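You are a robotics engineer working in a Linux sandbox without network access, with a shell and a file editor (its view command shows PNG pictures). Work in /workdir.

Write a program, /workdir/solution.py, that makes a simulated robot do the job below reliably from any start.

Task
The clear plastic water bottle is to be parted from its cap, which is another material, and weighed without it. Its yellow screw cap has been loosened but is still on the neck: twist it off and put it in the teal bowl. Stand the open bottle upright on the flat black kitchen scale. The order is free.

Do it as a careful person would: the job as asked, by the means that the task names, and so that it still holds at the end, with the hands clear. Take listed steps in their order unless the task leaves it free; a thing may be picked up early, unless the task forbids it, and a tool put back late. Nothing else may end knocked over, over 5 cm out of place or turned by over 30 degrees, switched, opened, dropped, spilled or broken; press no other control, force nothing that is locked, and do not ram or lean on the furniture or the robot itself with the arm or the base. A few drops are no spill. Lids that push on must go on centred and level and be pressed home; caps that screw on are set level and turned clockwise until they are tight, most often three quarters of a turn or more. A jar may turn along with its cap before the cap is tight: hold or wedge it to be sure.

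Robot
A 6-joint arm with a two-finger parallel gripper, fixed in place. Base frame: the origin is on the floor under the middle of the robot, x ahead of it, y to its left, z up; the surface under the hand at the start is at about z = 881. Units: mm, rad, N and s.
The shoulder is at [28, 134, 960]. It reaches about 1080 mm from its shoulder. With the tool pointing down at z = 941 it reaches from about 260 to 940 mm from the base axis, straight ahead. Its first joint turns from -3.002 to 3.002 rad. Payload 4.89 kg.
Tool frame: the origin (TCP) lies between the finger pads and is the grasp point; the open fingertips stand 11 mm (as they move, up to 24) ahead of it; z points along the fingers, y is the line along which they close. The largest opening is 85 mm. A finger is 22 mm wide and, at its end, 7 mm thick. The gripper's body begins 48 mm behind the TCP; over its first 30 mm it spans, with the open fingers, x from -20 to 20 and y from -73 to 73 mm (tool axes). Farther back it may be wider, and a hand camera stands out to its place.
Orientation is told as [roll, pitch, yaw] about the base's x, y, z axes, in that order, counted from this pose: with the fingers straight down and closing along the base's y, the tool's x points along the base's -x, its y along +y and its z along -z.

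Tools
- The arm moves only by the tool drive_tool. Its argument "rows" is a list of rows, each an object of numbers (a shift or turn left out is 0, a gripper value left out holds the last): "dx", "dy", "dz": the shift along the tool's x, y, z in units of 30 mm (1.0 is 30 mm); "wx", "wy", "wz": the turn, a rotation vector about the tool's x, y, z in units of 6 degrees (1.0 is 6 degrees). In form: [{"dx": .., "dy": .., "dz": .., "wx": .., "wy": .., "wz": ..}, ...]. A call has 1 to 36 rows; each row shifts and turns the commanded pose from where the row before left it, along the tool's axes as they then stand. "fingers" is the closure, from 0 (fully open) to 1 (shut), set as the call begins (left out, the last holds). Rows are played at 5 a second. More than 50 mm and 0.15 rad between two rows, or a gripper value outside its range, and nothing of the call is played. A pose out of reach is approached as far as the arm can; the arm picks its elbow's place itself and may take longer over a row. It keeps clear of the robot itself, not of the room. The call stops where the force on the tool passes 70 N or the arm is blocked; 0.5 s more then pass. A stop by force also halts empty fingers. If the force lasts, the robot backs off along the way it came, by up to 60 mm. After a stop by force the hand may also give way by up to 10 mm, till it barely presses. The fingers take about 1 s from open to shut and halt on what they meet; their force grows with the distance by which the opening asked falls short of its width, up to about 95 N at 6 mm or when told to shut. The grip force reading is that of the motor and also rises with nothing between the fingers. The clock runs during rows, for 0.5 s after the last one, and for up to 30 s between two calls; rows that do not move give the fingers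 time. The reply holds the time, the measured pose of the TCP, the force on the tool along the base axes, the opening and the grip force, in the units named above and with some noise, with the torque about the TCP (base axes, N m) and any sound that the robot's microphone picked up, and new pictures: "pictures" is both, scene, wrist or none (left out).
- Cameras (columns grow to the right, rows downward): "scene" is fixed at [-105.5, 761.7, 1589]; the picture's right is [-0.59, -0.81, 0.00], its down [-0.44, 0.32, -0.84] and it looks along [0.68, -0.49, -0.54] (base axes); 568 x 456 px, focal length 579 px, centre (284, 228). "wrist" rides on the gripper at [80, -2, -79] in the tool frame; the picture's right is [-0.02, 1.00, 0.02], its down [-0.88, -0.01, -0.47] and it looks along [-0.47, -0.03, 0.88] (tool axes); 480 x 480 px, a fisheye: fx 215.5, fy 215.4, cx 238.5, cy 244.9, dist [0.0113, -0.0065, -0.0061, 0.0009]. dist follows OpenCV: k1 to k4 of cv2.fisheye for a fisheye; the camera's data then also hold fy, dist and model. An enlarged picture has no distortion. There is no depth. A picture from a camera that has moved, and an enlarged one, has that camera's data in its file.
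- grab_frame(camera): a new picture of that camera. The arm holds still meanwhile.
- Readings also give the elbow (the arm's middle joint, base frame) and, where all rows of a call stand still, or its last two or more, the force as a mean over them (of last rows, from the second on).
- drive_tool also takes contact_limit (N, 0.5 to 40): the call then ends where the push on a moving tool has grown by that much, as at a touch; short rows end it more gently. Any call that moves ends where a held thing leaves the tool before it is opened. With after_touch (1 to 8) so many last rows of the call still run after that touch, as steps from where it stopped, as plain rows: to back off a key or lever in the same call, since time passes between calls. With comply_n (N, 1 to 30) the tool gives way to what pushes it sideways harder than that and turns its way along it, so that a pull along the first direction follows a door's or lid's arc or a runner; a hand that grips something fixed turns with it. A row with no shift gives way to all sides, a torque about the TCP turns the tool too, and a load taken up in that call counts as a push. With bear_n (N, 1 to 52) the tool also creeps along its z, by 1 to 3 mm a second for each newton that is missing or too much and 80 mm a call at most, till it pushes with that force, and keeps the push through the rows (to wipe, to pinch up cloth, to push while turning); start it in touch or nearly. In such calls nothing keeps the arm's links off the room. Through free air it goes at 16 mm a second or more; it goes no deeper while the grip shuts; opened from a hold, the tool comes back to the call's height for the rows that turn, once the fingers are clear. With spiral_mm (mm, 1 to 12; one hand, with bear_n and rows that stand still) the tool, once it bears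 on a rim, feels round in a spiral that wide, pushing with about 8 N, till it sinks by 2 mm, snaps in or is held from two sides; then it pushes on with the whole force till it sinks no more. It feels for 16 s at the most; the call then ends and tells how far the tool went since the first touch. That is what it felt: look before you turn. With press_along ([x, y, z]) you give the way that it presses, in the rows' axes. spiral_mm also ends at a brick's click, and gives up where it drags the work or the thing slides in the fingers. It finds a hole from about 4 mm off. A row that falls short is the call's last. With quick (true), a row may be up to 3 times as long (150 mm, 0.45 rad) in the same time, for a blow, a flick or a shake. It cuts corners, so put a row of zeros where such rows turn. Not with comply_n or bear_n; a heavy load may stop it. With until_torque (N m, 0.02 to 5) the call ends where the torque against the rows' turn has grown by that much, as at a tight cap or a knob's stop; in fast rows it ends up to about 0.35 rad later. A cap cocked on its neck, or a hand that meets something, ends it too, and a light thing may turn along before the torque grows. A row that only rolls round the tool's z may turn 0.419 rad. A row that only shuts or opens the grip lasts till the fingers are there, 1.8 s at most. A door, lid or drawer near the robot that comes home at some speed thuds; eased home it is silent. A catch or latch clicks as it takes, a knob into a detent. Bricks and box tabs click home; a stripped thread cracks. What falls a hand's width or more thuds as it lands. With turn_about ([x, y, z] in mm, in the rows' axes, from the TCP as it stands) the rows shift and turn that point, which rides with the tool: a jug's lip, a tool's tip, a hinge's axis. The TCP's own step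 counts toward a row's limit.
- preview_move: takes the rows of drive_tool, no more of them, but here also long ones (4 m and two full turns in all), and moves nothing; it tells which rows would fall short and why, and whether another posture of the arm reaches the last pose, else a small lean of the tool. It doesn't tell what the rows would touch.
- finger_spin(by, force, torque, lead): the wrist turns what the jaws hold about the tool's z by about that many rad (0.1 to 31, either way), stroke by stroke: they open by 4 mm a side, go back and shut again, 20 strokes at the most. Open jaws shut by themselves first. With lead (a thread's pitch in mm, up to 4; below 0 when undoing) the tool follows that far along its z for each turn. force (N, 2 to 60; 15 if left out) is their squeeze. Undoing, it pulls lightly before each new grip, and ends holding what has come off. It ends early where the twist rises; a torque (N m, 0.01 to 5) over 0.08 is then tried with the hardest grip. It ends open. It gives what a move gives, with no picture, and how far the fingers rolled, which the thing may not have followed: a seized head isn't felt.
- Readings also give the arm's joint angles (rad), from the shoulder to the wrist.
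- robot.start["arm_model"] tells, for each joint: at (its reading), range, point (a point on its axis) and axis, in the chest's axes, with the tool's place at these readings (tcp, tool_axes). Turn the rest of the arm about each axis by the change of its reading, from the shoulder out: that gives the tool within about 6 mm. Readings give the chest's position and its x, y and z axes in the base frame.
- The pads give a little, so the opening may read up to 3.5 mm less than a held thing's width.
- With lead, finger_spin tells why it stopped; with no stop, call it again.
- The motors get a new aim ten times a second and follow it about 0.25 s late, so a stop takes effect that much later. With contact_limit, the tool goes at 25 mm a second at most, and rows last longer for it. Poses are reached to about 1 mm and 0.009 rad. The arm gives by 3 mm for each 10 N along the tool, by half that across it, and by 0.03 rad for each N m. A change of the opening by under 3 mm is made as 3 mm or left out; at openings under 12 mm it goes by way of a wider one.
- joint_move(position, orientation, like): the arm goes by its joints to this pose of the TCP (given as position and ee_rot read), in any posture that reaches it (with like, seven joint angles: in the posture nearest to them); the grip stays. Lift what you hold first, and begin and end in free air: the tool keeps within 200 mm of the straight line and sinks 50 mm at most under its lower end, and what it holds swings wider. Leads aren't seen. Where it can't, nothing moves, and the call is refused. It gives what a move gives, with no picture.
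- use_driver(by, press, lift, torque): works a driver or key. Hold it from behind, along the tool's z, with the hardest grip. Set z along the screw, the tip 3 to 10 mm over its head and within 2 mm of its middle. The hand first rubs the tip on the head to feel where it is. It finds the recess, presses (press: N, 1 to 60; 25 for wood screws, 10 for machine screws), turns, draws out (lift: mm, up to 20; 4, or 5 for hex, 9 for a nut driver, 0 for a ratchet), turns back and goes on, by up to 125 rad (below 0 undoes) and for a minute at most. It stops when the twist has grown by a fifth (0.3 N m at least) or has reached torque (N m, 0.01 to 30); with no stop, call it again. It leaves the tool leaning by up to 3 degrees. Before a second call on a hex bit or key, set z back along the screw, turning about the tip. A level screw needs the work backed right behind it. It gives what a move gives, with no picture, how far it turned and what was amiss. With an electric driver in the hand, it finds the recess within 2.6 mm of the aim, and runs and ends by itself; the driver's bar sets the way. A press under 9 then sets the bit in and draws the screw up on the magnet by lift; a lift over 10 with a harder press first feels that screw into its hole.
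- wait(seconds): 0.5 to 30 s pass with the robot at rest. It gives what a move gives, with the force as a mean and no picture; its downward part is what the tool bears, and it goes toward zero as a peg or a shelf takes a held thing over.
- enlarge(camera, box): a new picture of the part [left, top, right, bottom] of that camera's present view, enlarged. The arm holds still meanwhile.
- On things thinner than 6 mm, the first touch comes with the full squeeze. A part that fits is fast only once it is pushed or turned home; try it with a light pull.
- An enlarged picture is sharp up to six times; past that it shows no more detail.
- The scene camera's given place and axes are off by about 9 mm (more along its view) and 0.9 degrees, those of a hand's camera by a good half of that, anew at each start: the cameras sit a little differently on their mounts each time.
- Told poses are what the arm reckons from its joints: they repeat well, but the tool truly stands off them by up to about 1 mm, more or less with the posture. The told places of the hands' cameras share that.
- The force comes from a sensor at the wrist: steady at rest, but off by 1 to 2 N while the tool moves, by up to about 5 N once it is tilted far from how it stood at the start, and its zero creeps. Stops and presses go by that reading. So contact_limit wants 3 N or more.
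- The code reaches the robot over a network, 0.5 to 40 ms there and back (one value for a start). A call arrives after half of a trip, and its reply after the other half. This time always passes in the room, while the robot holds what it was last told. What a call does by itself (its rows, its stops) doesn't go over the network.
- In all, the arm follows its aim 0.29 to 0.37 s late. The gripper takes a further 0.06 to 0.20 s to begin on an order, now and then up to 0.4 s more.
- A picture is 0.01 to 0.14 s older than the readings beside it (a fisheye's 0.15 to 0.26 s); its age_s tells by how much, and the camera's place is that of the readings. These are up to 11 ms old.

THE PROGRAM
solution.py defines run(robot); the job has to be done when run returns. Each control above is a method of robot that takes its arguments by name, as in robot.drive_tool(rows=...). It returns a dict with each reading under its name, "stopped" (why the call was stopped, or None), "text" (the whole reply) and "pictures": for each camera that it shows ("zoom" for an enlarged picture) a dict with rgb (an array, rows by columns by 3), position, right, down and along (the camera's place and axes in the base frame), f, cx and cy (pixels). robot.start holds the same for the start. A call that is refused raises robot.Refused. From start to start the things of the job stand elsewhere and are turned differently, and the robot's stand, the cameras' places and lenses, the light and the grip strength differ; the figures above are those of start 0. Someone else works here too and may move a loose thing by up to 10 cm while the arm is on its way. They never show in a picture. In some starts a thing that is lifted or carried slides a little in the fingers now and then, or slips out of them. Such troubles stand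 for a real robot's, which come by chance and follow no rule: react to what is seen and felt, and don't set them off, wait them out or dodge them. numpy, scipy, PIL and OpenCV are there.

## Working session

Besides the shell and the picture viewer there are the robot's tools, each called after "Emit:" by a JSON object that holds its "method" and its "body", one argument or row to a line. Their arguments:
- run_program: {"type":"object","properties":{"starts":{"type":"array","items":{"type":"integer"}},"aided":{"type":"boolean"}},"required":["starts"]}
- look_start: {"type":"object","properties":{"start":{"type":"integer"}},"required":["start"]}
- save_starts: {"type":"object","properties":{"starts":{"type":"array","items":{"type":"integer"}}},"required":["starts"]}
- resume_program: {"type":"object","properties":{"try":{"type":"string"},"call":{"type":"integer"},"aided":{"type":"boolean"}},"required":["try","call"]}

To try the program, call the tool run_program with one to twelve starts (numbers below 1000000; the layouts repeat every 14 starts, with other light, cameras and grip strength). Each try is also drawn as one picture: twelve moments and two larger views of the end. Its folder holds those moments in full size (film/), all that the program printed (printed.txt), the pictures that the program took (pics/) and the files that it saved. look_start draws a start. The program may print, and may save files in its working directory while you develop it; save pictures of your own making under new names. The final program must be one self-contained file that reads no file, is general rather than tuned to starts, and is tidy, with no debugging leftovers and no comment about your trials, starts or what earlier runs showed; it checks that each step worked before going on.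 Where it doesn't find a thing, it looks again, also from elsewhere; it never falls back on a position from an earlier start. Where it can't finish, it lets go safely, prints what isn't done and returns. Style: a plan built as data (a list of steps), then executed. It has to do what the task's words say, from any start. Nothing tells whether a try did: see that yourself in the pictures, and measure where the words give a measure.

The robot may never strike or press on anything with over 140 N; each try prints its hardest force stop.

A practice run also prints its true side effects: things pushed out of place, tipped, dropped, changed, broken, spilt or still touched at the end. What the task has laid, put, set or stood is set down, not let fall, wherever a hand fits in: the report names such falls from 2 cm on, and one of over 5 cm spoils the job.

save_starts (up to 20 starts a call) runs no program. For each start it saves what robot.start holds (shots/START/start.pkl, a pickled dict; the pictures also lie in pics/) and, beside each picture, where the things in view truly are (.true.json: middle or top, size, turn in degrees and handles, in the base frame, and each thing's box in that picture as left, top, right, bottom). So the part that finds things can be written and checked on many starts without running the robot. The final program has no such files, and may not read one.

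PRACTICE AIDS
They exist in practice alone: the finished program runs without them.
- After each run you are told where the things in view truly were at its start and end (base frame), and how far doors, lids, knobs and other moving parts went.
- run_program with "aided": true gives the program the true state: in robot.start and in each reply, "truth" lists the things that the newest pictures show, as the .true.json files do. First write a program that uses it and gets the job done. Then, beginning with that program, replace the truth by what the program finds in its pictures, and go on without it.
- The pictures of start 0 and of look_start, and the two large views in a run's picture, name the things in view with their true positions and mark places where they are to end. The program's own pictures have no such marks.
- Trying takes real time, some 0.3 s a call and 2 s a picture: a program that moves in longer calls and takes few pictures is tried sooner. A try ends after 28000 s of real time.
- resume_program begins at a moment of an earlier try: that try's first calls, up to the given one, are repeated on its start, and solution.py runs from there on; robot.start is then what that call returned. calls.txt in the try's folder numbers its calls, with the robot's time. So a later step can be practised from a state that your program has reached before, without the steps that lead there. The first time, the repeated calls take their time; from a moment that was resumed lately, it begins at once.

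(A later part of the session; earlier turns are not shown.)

View /workdir/runs/030_start1011/film.png

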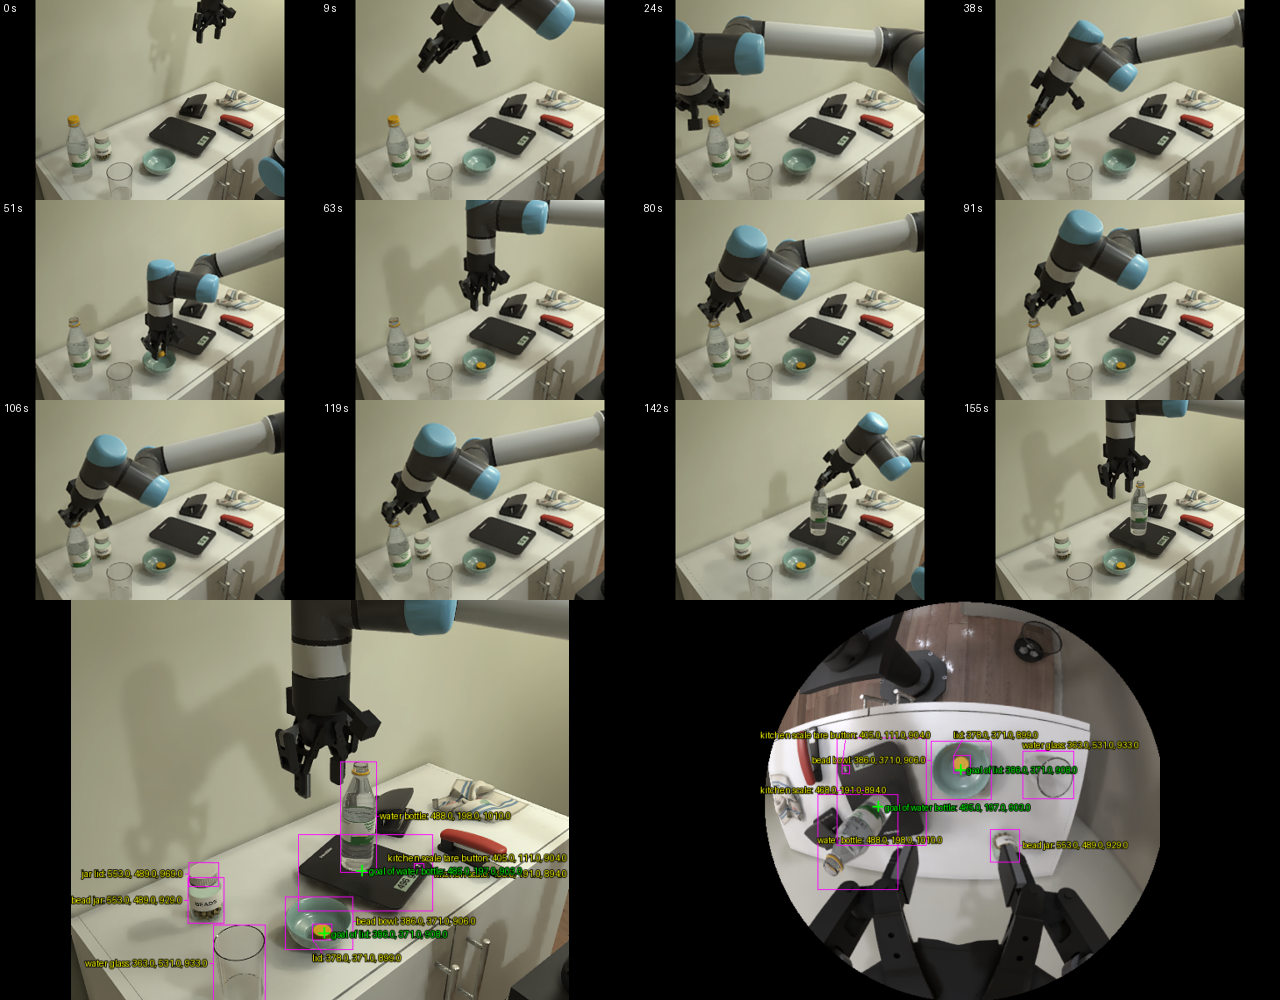

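Emit:
{"method": "run_program", "body": {
  "starts": [1012,1013,1014,1015,1016,1017,1018,1019,1020,1021,1022,1023]
}}

```text
start 1012: the program ran to its end; ended at 108 s after 98 calls; force stops 0; side effects: none; picture: runs/031_start1012/film.png
truly, at the start (base frame, mm): lid middle [593.0, 585.0, 1083.0], turned 81.0 degrees; bead bowl middle [512.0, 428.0, 891.0], turned 69.0 degrees; water bottle middle [593.0, 585.0, 977.0], turned 81.0 degrees; kitchen scale pan top [560.0, 272.0, 888.0], turned -82.0 degrees; kitchen scale tare button middle [464.0, 202.0, 889.0], slid to -0.0 (shut 0.0, open 2.0); stapler arm middle [423.0, 83.0, 912.0], turned to -0.0 degrees (shut 0.0, open 9.0); kitchen scale middle [542.0, 269.0, 879.0], turned -82.0 degrees; stapler middle [422.0, 83.0, 886.0], turned -21.0 degrees; jar lid middle [643.0, 463.0, 954.0], turned -131.0 degrees; hole punch lever middle [603.0, 90.0, 928.0], turned to -0.0 degrees (shut 0.0, open 16.0)
truly, at the end (base frame, mm): lid middle [507.0, 425.0, 884.0], turned 119.0 degrees; bead bowl middle [512.0, 428.0, 891.0], turned 69.0 degrees; water bottle middle [559.0, 274.0, 995.0], turned 89.0 degrees; kitchen scale pan top [560.0, 272.0, 888.0], turned -82.0 degrees; jar lid middle [643.0, 463.0, 954.0], turned -131.0 degrees; bead jar middle [643.0, 463.0, 914.0], turned -131.0 degrees; water glass middle [470.0, 602.0, 918.0], turned -10.0 degrees; kitchen scale middle [542.0, 269.0, 879.0], turned -82.0 degrees; kitchen scale tare button middle [464.0, 202.0, 889.0], slid to -0.0 (shut 0.0, open 2.0); hole punch lever middle [603.0, 90.0, 928.0], turned to -0.0 degrees (shut 0.0, open 16.0); stapler arm middle [423.0, 83.0, 912.0], turned to -0.0 degrees (shut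 0.0, open 9.0)
truly, parts that move: kitchen scale tare button slides from 0 (shut) to 2 (open) mm: -0 at the start, -0 to -0 on the way, -0 at the end; stapler arm turns from 0 (shut) to 9 (open) degrees: -0 at the start, -0 to -0 on the way, -0 at the end; hole punch lever turns from 0 (shut) to 16 (open) degrees: -0 at the start, -0 to -0 on the way, -0 at the end; left supply cupboard door turns from 0 (shut) to 108 (open) degrees: 0 at the start, 0 to 0 on the way, 0 at the end
The cap is in the bowl.
The bottle is on the scale.

start 1013: the program ran to its end; ended at 111 s after 98 calls; force stops 0; side effects: none; picture: runs/031_start1013/film.png
truly, at the start (base frame, mm): lid middle [729.0, 470.0, 1087.0], turned -54.0 degrees; bead bowl middle [468.0, 282.0, 895.0], turned 65.0 degrees; water bottle middle [729.0, 470.0, 980.0], turned -54.0 degrees; kitchen scale pan top [549.0, 86.0, 892.0], turned -98.0 degrees
truly, at the end (base frame, mm): lid middle [456.0, 286.0, 887.0], turned -20.0 degrees; bead bowl middle [468.0, 282.0, 895.0], turned 65.0 degrees; water bottle middle [544.0, 85.0, 998.0], turned -49.0 degrees; kitchen scale pan top [549.0, 86.0, 892.0], turned -98.0 degrees; jar lid middle [578.0, 339.0, 958.0], turned -90.0 degrees; water glass middle [508.0, 394.0, 922.0], turned -16.0 degrees; bead jar middle [578.0, 339.0, 918.0], turned -90.0 degrees; kitchen scale middle [531.0, 89.0, 883.0], turned -98.0 degrees; kitchen scale tare button middle [438.0, 47.0, 893.0], slid to -0.0 (shut 0.0, open 2.0)
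truly, parts that move: kitchen scale tare button slides from 0 (shut) to 2 (open) mm: -0 at the start, -0 to -0 on the way, -0 at the end; stapler arm turns from 0 (shut) to 9 (open) degrees: -0 at the start, -0 to -0 on the way, -0 at the end; left supply cupboard door turns from 0 (shut) to 108 (open) degrees: 0 at the start, 0 to 0 on the way, 0 at the end; hole punch lever turns from 0 (shut) to 16 (open) degrees: -0 at the start, -0 to -0 on the way, -0 at the end
The cap is in the bowl.
The bottle is on the scale.

start 1014: the program ran to its end; ended at 110 s after 98 calls; force stops 0; side effects: none; picture: runs/031_start1014/film.png
truly, at the start (base frame, mm): lid middle [601.0, 558.0, 1084.0], turned 17.0 degrees; bead bowl middle [444.0, 323.0, 892.0], turned -98.0 degrees; water bottle middle [601.0, 558.0, 978.0], turned 17.0 degrees; kitchen scale pan top [569.0, 116.0, 889.0], turned -80.0 degrees; stapler arm middle [418.0, -64.0, 912.0], turned to -0.0 degrees (shut 0.0, open 9.0); kitchen scale tare button middle [476.0, 43.0, 890.0], slid to -0.0 (shut 0.0, open 2.0)
truly, at the end (base frame, mm): lid middle [434.0, 321.0, 885.0], turned 67.0 degrees; bead bowl middle [444.0, 323.0, 892.0], turned -98.0 degrees; water bottle middle [569.0, 117.0, 996.0], turned 23.0 degrees; kitchen scale pan top [569.0, 116.0, 889.0], turned -80.0 degrees; jar lid middle [664.0, 389.0, 955.0], turned -143.0 degrees; water glass middle [490.0, 525.0, 919.0], turned 25.0 degrees; bead jar middle [664.0, 389.0, 915.0], turned -143.0 degrees; kitchen scale middle [551.0, 112.0, 880.0], turned -80.0 degrees; kitchen scale tare button middle [476.0, 43.0, 890.0], slid to -0.0 (shut 0.0, open 2.0)
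truly, parts that move: stapler arm turns from 0 (shut) to 9 (open) degrees: -0 at the start, -0 to -0 on the way, -0 at the end; kitchen scale tare button slides from 0 (shut) to 2 (open) mm: -0 at the start, -0 to -0 on the way, -0 at the end; left supply cupboard door turns from 0 (shut) to 108 (open) degrees: 0 at the start, 0 to 0 on the way, 0 at the end; hole punch lever turns from 0 (shut) to 16 (open) degrees: -0 at the start, -0 to -0 on the way, -0 at the end
The cap is in the bowl.
The bottle is on the scale.

start 1015: the program ran to its end; ended at 113 s after 100 calls; force stops 0; side effects: none; picture: runs/031_start1015/film.png
truly, at the start (base frame, mm): lid middle [445.0, 675.0, 1093.0], turned 18.0 degrees; bead bowl middle [361.0, 424.0, 901.0], turned 123.0 degrees; water bottle middle [445.0, 675.0, 987.0], turned 18.0 degrees; kitchen scale pan top [535.0, 224.0, 898.0], turned -96.0 degrees; stapler arm middle [429.0, 4.0, 921.0], turned to -0.0 degrees (shut 0.0, open 9.0); stapler middle [427.0, 4.0, 896.0], turned -1.0 degrees
truly, at the end (base frame, mm): lid middle [354.0, 422.0, 894.0], turned 66.0 degrees; bead bowl middle [361.0, 424.0, 901.0], turned 123.0 degrees; water bottle middle [528.0, 226.0, 1005.0], turned 31.0 degrees; kitchen scale pan top [535.0, 224.0, 898.0], turned -96.0 degrees; water glass middle [435.0, 555.0, 928.0], turned 28.0 degrees; jar lid middle [618.0, 463.0, 964.0], turned -108.0 degrees; bead jar middle [618.0, 463.0, 924.0], turned -108.0 degrees; kitchen scale tare button middle [425.0, 181.0, 899.0], slid to -0.0 (shut 0.0, open 2.0); kitchen scale middle [517.0, 226.0, 889.0], turned -96.0 degrees
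truly, parts that move: stapler arm turns from 0 (shut) to 9 (open) degrees: -0 at the start, -0 to -0 on the way, -0 at the end; kitchen scale tare button slides from 0 (shut) to 2 (open) mm: -0 at the start, -0 to -0 on the way, -0 at the end; left supply cupboard door turns from 0 (shut) to 108 (open) degrees: 0 at the start, 0 to 0 on the way, 0 at the end; hole punch lever turns from 0 (shut) to 16 (open) degrees: -0 at the start, -0 to -0 on the way, -0 at the end
The cap is in the bowl.
The bottle is on the scale.

start 1016: the program ran to its end; ended at 114 s after 107 calls; force stops 0; side effects: none; picture: runs/031_start1016/film.png
truly, at the start (base frame, mm): lid middle [664.0, 602.0, 1090.0], turned 126.0 degrees; bead bowl middle [417.0, 383.0, 898.0], turned 119.0 degrees; water bottle middle [664.0, 602.0, 984.0], turned 126.0 degrees; kitchen scale pan top [598.0, 194.0, 895.0], turned -80.0 degrees
truly, at the end (base frame, mm): lid middle [405.0, 385.0, 891.0], turned 167.0 degrees; bead bowl middle [417.0, 383.0, 898.0], turned 119.0 degrees; water bottle middle [597.0, 195.0, 1002.0], turned 134.0 degrees; kitchen scale pan top [598.0, 194.0, 895.0], turned -80.0 degrees; jar lid middle [615.0, 382.0, 961.0], turned -107.0 degrees; bead jar middle [615.0, 382.0, 921.0], turned -107.0 degrees; water glass middle [540.0, 559.0, 925.0], turned 9.0 degrees; kitchen scale middle [580.0, 191.0, 886.0], turned -80.0 degrees; kitchen scale tare button middle [506.0, 121.0, 897.0], slid to -0.0 (shut 0.0, open 2.0)
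truly, parts that move: kitchen scale tare button slides from 0 (shut) to 2 (open) mm: -0 at the start, -0 to -0 on the way, -0 at the end; stapler arm turns from 0 (shut) to 9 (open) degrees: -0 at the start, -0 to -0 on the way, -0 at the end; left supply cupboard door turns from 0 (shut) to 108 (open) degrees: 0 at the start, 0 to 0 on the way, 0 at the end; hole punch lever turns from 0 (shut) to 16 (open) degrees: -0 at the start, -0 to -0 on the way, -0 at the end
The cap is in the bowl.
The bottle is on the scale.

start 1017: the program ran to its end; ended at 111 s after 99 calls; force stops 0; side effects: none; picture: runs/031_start1017/film.png
truly, at the start (base frame, mm): lid middle [712.0, 556.0, 1088.0], turned -54.0 degrees; bead bowl middle [476.0, 403.0, 895.0], turned -172.0 degrees; water bottle middle [712.0, 556.0, 981.0], turned -54.0 degrees; kitchen scale pan top [570.0, 158.0, 893.0], turned -91.0 degrees; stapler arm middle [474.0, 17.0, 916.0], turned to -0.0 degrees (shut 0.0, open 9.0); kitchen scale tare button middle [465.0, 105.0, 894.0], slid to -0.0 (shut 0.0, open 2.0); stapler middle [472.0, 18.0, 891.0], turned -6.0 degrees; hole punch lever middle [651.0, -52.0, 933.0], turned to -0.0 degrees (shut 0.0, open 16.0); kitchen scale middle [552.0, 158.0, 884.0], turned -91.0 degrees; hole punch middle [660.0, -47.0, 894.0], turned -62.0 degrees
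truly, at the end (base frame, mm): lid middle [464.0, 400.0, 888.0], turned -14.0 degrees; bead bowl middle [476.0, 403.0, 895.0], turned -172.0 degrees; water bottle middle [569.0, 159.0, 999.0], turned -45.0 degrees; kitchen scale pan top [570.0, 158.0, 893.0], turned -91.0 degrees; jar lid middle [664.0, 352.0, 959.0], turned -45.0 degrees; water glass middle [507.0, 595.0, 922.0], turned -4.0 degrees; bead jar middle [664.0, 352.0, 919.0], turned -45.0 degrees; kitchen scale middle [552.0, 158.0, 884.0], turned -91.0 degrees; kitchen scale tare button middle [465.0, 105.0, 894.0], slid to -0.0 (shut 0.0, open 2.0)
truly, parts that move: stapler arm turns from 0 (shut) to 9 (open) degrees: -0 at the start, -0 to -0 on the way, -0 at the end; kitchen scale tare button slides from 0 (shut) to 2 (open) mm: -0 at the start, -0 to -0 on the way, -0 at the end; hole punch lever turns from 0 (shut) to 16 (open) degrees: -0 at the start, -0 to -0 on the way, -0 at the end; left supply cupboard door turns from 0 (shut) to 108 (open) degrees: 0 at the start, 0 to 0 on the way, 0 at the end
The cap is in the bowl.
The bottle is on the scale.

start 1018: the program ran to its end; ended at 110 s after 98 calls; force stops 0; side effects: none; picture: runs/031_start1018/film.png
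truly, at the start (base frame, mm): lid middle [853.0, -93.0, 1098.0], turned -139.0 degrees; bead bowl middle [548.0, 11.0, 906.0], turned -13.0 degrees; water bottle middle [853.0, -93.0, 992.0], turned -139.0 degrees; kitchen scale pan top [510.0, -246.0, 903.0], turned -145.0 degrees; jar lid middle [654.0, -98.0, 969.0], turned -77.0 degrees; bead jar middle [654.0, -98.0, 929.0], turned -77.0 degrees; kitchen scale tare button middle [406.0, -192.0, 904.0], slid to -0.0 (shut 0.0, open 2.0); water glass middle [679.0, 93.0, 933.0], turned -92.0 degrees; kitchen scale middle [500.0, -232.0, 894.0], turned -145.0 degrees; stapler arm middle [343.0, -276.0, 926.0], turned to -0.0 degrees (shut 0.0, open 9.0)
truly, at the end (base frame, mm): lid middle [545.0, 14.0, 899.0], turned -106.0 degrees; bead bowl middle [548.0, 11.0, 906.0], turned -13.0 degrees; water bottle middle [509.0, -244.0, 1010.0], turned -131.0 degrees; kitchen scale pan top [510.0, -246.0, 903.0], turned -145.0 degrees; jar lid middle [654.0, -98.0, 969.0], turned -77.0 degrees; bead jar middle [654.0, -98.0, 929.0], turned -77.0 degrees; water glass middle [679.0, 93.0, 933.0], turned -92.0 degrees; kitchen scale tare button middle [406.0, -192.0, 904.0], slid to -0.0 (shut 0.0, open 2.0); kitchen scale middle [500.0, -232.0, 894.0], turned -145.0 degrees; stapler arm middle [343.0, -276.0, 926.0], turned to -0.0 degrees (shut 0.0, open 9.0)
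truly, parts that move: kitchen scale tare button slides from 0 (shut) to 2 (open) mm: -0 at the start, -0 to -0 on the way, -0 at the end; stapler arm turns from 0 (shut) to 9 (open) degrees: -0 at the start, -0 to -0 on the way, -0 at the end; left supply cupboard door turns from 0 (shut) to 108 (open) degrees: 0 at the start, 0 to 0 on the way, 0 at the end; hole punch lever turns from 0 (shut) to 16 (open) degrees: -0 at the start, -0 to -0 on the way, -0 at the end
The cap is in the bowl.
The bottle is on the scale.

start 1019: the program ran to its end; ended at 113 s after 98 calls; force stops 0; side effects: none; picture: runs/031_start1019/film.png
truly, at the start (base frame, mm): lid middle [483.0, 614.0, 1097.0], turned 113.0 degrees; bead bowl middle [325.0, 359.0, 904.0], turned 153.0 degrees; water bottle middle [483.0, 614.0, 990.0], turned 113.0 degrees; kitchen scale pan top [479.0, 210.0, 902.0], turned -75.0 degrees; kitchen scale tare button middle [393.0, 130.0, 903.0], slid to -0.0 (shut 0.0, open 2.0); jar lid middle [516.0, 379.0, 968.0], turned -110.0 degrees; kitchen scale middle [462.0, 205.0, 893.0], turned -75.0 degrees; stapler arm middle [399.0, 24.0, 925.0], turned to -0.0 degrees (shut 0.0, open 9.0); stapler middle [397.0, 23.0, 900.0], turned 30.0 degrees; bead jar middle [516.0, 379.0, 928.0], turned -110.0 degrees
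truly, at the end (base frame, mm): lid middle [311.0, 361.0, 897.0], turned 129.0 degrees; bead bowl middle [325.0, 359.0, 904.0], turned 153.0 degrees; water bottle middle [477.0, 212.0, 1008.0], turned 118.0 degrees; kitchen scale pan top [479.0, 210.0, 902.0], turned -75.0 degrees; jar lid middle [516.0, 379.0, 968.0], turned -110.0 degrees; bead jar middle [516.0, 379.0, 928.0], turned -110.0 degrees; water glass middle [339.0, 588.0, 931.0], turned -50.0 degrees; kitchen scale middle [462.0, 205.0, 893.0], turned -75.0 degrees; kitchen scale tare button middle [393.0, 130.0, 903.0], slid to -0.0 (shut 0.0, open 2.0); stapler arm middle [399.0, 24.0, 925.0], turned to -0.0 degrees (shut 0.0, open 9.0); stapler middle [397.0, 23.0, 900.0], turned 30.0 degrees
truly, parts that move: kitchen scale tare button slides from 0 (shut) to 2 (open) mm: -0 at the start, -0 to -0 on the way, -0 at the end; stapler arm turns from 0 (shut) to 9 (open) degrees: -0 at the start, -0 to -0 on the way, -0 at the end; left supply cupboard door turns from 0 (shut) to 108 (open) degrees: 0 at the start, 0 to 0 on the way, 0 at the end; hole punch lever turns from 0 (shut) to 16 (open) degrees: -0 at the start, -0 to -0 on the way, -0 at the end
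The cap is in the bowl.
The bottle is on the scale.

start 1020: the program ran to its end; ended at 141 s after 126 calls; force stops 0; side effects: none; picture: runs/031_start1020/film.png
truly, at the start (base frame, mm): lid middle [678.0, 437.0, 1097.0], turned 2.0 degrees; bead bowl middle [469.0, 327.0, 904.0], turned -7.0 degrees; water bottle middle [678.0, 437.0, 990.0], turned 2.0 degrees; kitchen scale pan top [556.0, 144.0, 902.0], turned -83.0 degrees
truly, at the end (base frame, mm): lid middle [462.0, 328.0, 897.0], turned 44.0 degrees; bead bowl middle [469.0, 327.0, 904.0], turned -7.0 degrees; water bottle middle [551.0, 147.0, 1008.0], turned -4.0 degrees; jar lid middle [668.0, 354.0, 968.0], turned -52.0 degrees; water glass middle [521.0, 482.0, 931.0], turned 7.0 degrees; bead jar middle [668.0, 354.0, 928.0], turned -52.0 degrees; kitchen scale middle [538.0, 141.0, 893.0], turned -83.0 degrees; kitchen scale tare button middle [460.0, 76.0, 903.0], slid to -0.0 (shut 0.0, open 2.0)
truly, parts that move: kitchen scale tare button slides from 0 (shut) to 2 (open) mm: -0 at the start, -0 to -0 on the way, -0 at the end; left supply cupboard door turns from 0 (shut) to 108 (open) degrees: 0 at the start, 0 to 0 on the way, 0 at the end; stapler arm turns from 0 (shut) to 9 (open) degrees: -0 at the start, -0 to -0 on the way, -0 at the end; hole punch lever turns from 0 (shut) to 16 (open) degrees: -0 at the start, -0 to -0 on the way, -0 at the end
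Could not lift the bottle by its neck: it has slid in the fingers.
The cap is in the bowl.
The bottle is on the scale.

start 1021: the program ran to its end; ended at 140 s after 127 calls; force stops 0; side effects: none; picture: runs/031_start1021/film.png
truly, at the start (base frame, mm): lid middle [579.0, 448.0, 1096.0], turned 18.0 degrees; bead bowl middle [500.0, 298.0, 904.0], turned 146.0 degrees; water bottle middle [579.0, 448.0, 990.0], turned 18.0 degrees; kitchen scale pan top [545.0, 130.0, 901.0], turned -99.0 degrees; water glass middle [482.0, 547.0, 931.0], turned -53.0 degrees
truly, at the end (base frame, mm): lid middle [498.0, 297.0, 897.0], turned 61.0 degrees; bead bowl middle [500.0, 298.0, 904.0], turned 146.0 degrees; water bottle middle [543.0, 128.0, 1008.0], turned 24.0 degrees; kitchen scale pan top [545.0, 130.0, 901.0], turned -99.0 degrees; jar lid middle [649.0, 363.0, 967.0], turned -84.0 degrees; bead jar middle [649.0, 363.0, 927.0], turned -84.0 degrees; kitchen scale middle [528.0, 133.0, 892.0], turned -99.0 degrees; kitchen scale tare button middle [434.0, 92.0, 902.0], slid to -0.0 (shut 0.0, open 2.0); water glass middle [482.0, 547.0, 931.0], turned -53.0 degrees; stapler arm middle [436.0, -19.0, 924.0], turned to -0.0 degrees (shut 0.0, open 9.0); stapler middle [435.0, -18.0, 899.0], turned -46.0 degrees
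truly, parts that move: kitchen scale tare button slides from 0 (shut) to 2 (open) mm: -0 at the start, -0 to -0 on the way, -0 at the end; stapler arm turns from 0 (shut) to 9 (open) degrees: -0 at the start, -0 to -0 on the way, -0 at the end; left supply cupboard door turns from 0 (shut) to 108 (open) degrees: 0 at the start, 0 to 0 on the way, 0 at the end; hole punch lever turns from 0 (shut) to 16 (open) degrees: -0 at the start, -0 to -0 on the way, -0 at the end
Could not lift the bottle by its neck: it has slid in the fingers.
The cap is in the bowl.
The bottle is on the scale.

start 1022: the program ran to its end; ended at 111 s after 98 calls; force stops 0; side effects: none; picture: runs/031_start1022/film.png
truly, at the start (base frame, mm): lid middle [622.0, 581.0, 1094.0], turned -92.0 degrees; bead bowl middle [410.0, 343.0, 901.0], turned 119.0 degrees; water bottle middle [622.0, 581.0, 987.0], turned -92.0 degrees; kitchen scale pan top [551.0, 139.0, 899.0], turned -106.0 degrees
truly, at the end (base frame, mm): lid middle [405.0, 346.0, 894.0], turned -78.0 degrees; bead bowl middle [410.0, 343.0, 901.0], turned 119.0 degrees; water bottle middle [550.0, 141.0, 1005.0], turned -91.0 degrees; kitchen scale pan top [551.0, 139.0, 899.0], turned -106.0 degrees; jar lid middle [578.0, 373.0, 965.0], turned -38.0 degrees; water glass middle [464.0, 504.0, 928.0], turned -6.0 degrees; bead jar middle [578.0, 373.0, 925.0], turned -38.0 degrees; kitchen scale tare button middle [436.0, 115.0, 900.0], slid to -0.0 (shut 0.0, open 2.0); kitchen scale middle [534.0, 144.0, 890.0], turned -106.0 degrees
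truly, parts that move: kitchen scale tare button slides from 0 (shut) to 2 (open) mm: -0 at the start, -0 to -0 on the way, -0 at the end; left supply cupboard door turns from 0 (shut) to 108 (open) degrees: 0 at the start, 0 to 0 on the way, 0 at the end; stapler arm turns from 0 (shut) to 9 (open) degrees: -0 at the start, -0 to -0 on the way, -0 at the end; hole punch lever turns from 0 (shut) to 16 (open) degrees: -0 at the start, -0 to -0 on the way, -0 at the end
The cap is in the bowl.
The bottle is on the scale.

start 1023: the program ran to its end; ended at 114 s after 99 calls; force stops 0; side effects: none; picture: runs/031_start1023/film.png
truly, at the start (base frame, mm): lid middle [665.0, 509.0, 1092.0], turned 148.0 degrees; bead bowl middle [391.0, 364.0, 900.0], turned -168.0 degrees; water bottle middle [665.0, 509.0, 985.0], turned 148.0 degrees; kitchen scale pan top [505.0, 168.0, 897.0], turned -77.0 degrees; kitchen scale tare button middle [416.0, 91.0, 898.0], slid to -0.0 (shut 0.0, open 2.0); jar lid middle [516.0, 366.0, 963.0], turned -97.0 degrees; kitchen scale middle [487.0, 164.0, 888.0], turned -77.0 degrees; stapler arm middle [440.0, -39.0, 920.0], turned to -0.0 degrees (shut 0.0, open 9.0)
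truly, at the end (base frame, mm): lid middle [384.0, 364.0, 892.0], turned -167.0 degrees; bead bowl middle [391.0, 364.0, 900.0], turned -168.0 degrees; water bottle middle [503.0, 167.0, 1003.0], turned 157.0 degrees; kitchen scale pan top [505.0, 168.0, 897.0], turned -77.0 degrees; jar lid middle [516.0, 366.0, 963.0], turned -97.0 degrees; bead jar middle [516.0, 366.0, 923.0], turned -97.0 degrees; water glass middle [439.0, 500.0, 927.0], turned 45.0 degrees; kitchen scale middle [487.0, 164.0, 888.0], turned -77.0 degrees; kitchen scale tare button middle [416.0, 91.0, 898.0], slid to -0.0 (shut 0.0, open 2.0)
truly, parts that move: kitchen scale tare button slides from 0 (shut) to 2 (open) mm: -0 at the start, -0 to -0 on the way, -0 at the end; stapler arm turns from 0 (shut) to 9 (open) degrees: -0 at the start, -0 to -0 on the way, -0 at the end; left supply cupboard door turns from 0 (shut) to 108 (open) degrees: 0 at the start, 0 to 0 on the way, 0 at the end; hole punch lever turns from 0 (shut) to 16 (open) degrees: -0 at the start, -0 to -0 on the way, -0 at the end
The cap is in the bowl.
The bottle is on the scale.
```

```bash
cd /workdir; python3 - <<'E'
from PIL import Image, ImageDraw
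sheet=Image.new('RGB',(4*400,3*320))
for i,s in enumerate(range(1012,1024)):
    im=Image.open(f'runs/031_start{s}/film.png').convert('RGB').crop((70,600,570,1000)).resize((400,320))
    ImageDraw.Draw(im).text((5,5),str(s),fill=(255,0,0))
    sheet.paste(im,((i%4)*400,(i//4)*320))
sheet.save('dev/ends_031.png')
E
cmp solution.py runs/031_start1023/solution.py && echo identical; grep -nE "open\(|pickle|truth|import os|savez|imwrite" solution.py; cat runs/03[01]_start*/printed.txt | sort | uniq -c
```

```text
identical
      5 Could not lift the bottle by its neck: it has slid in the fingers.
      1 Could not lift the bottle by its neck: it slipped out of the fingers.
     24 The bottle is on the scale.
     24 The cap is in the bowl.
```

View /workdir/dev/ends_031.png

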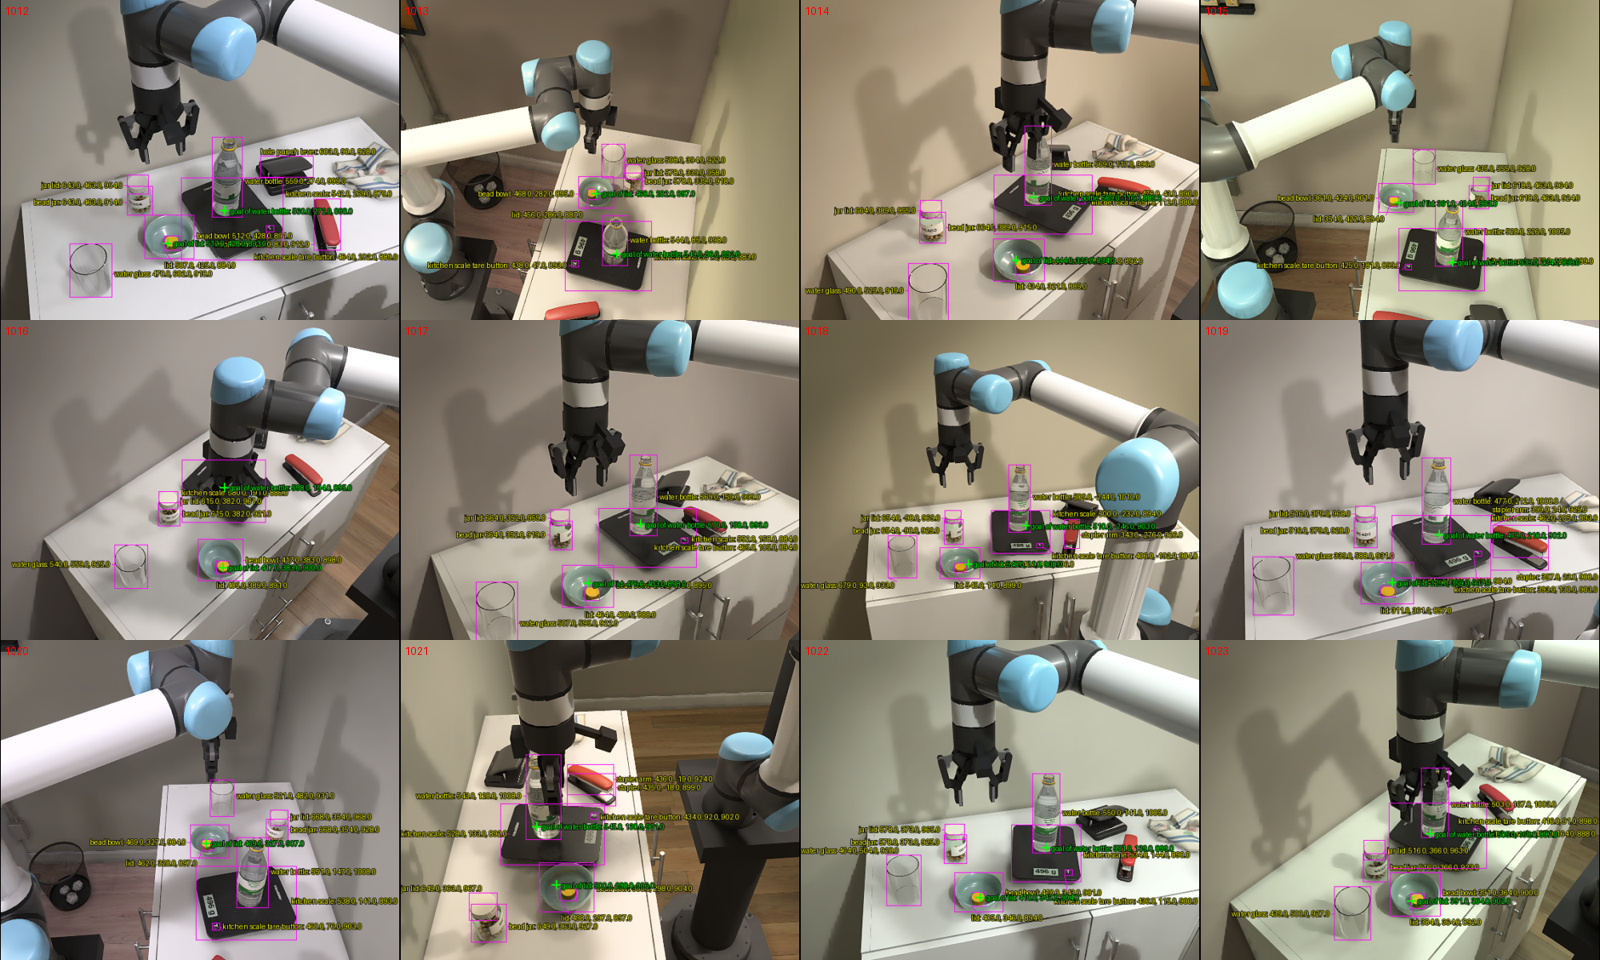

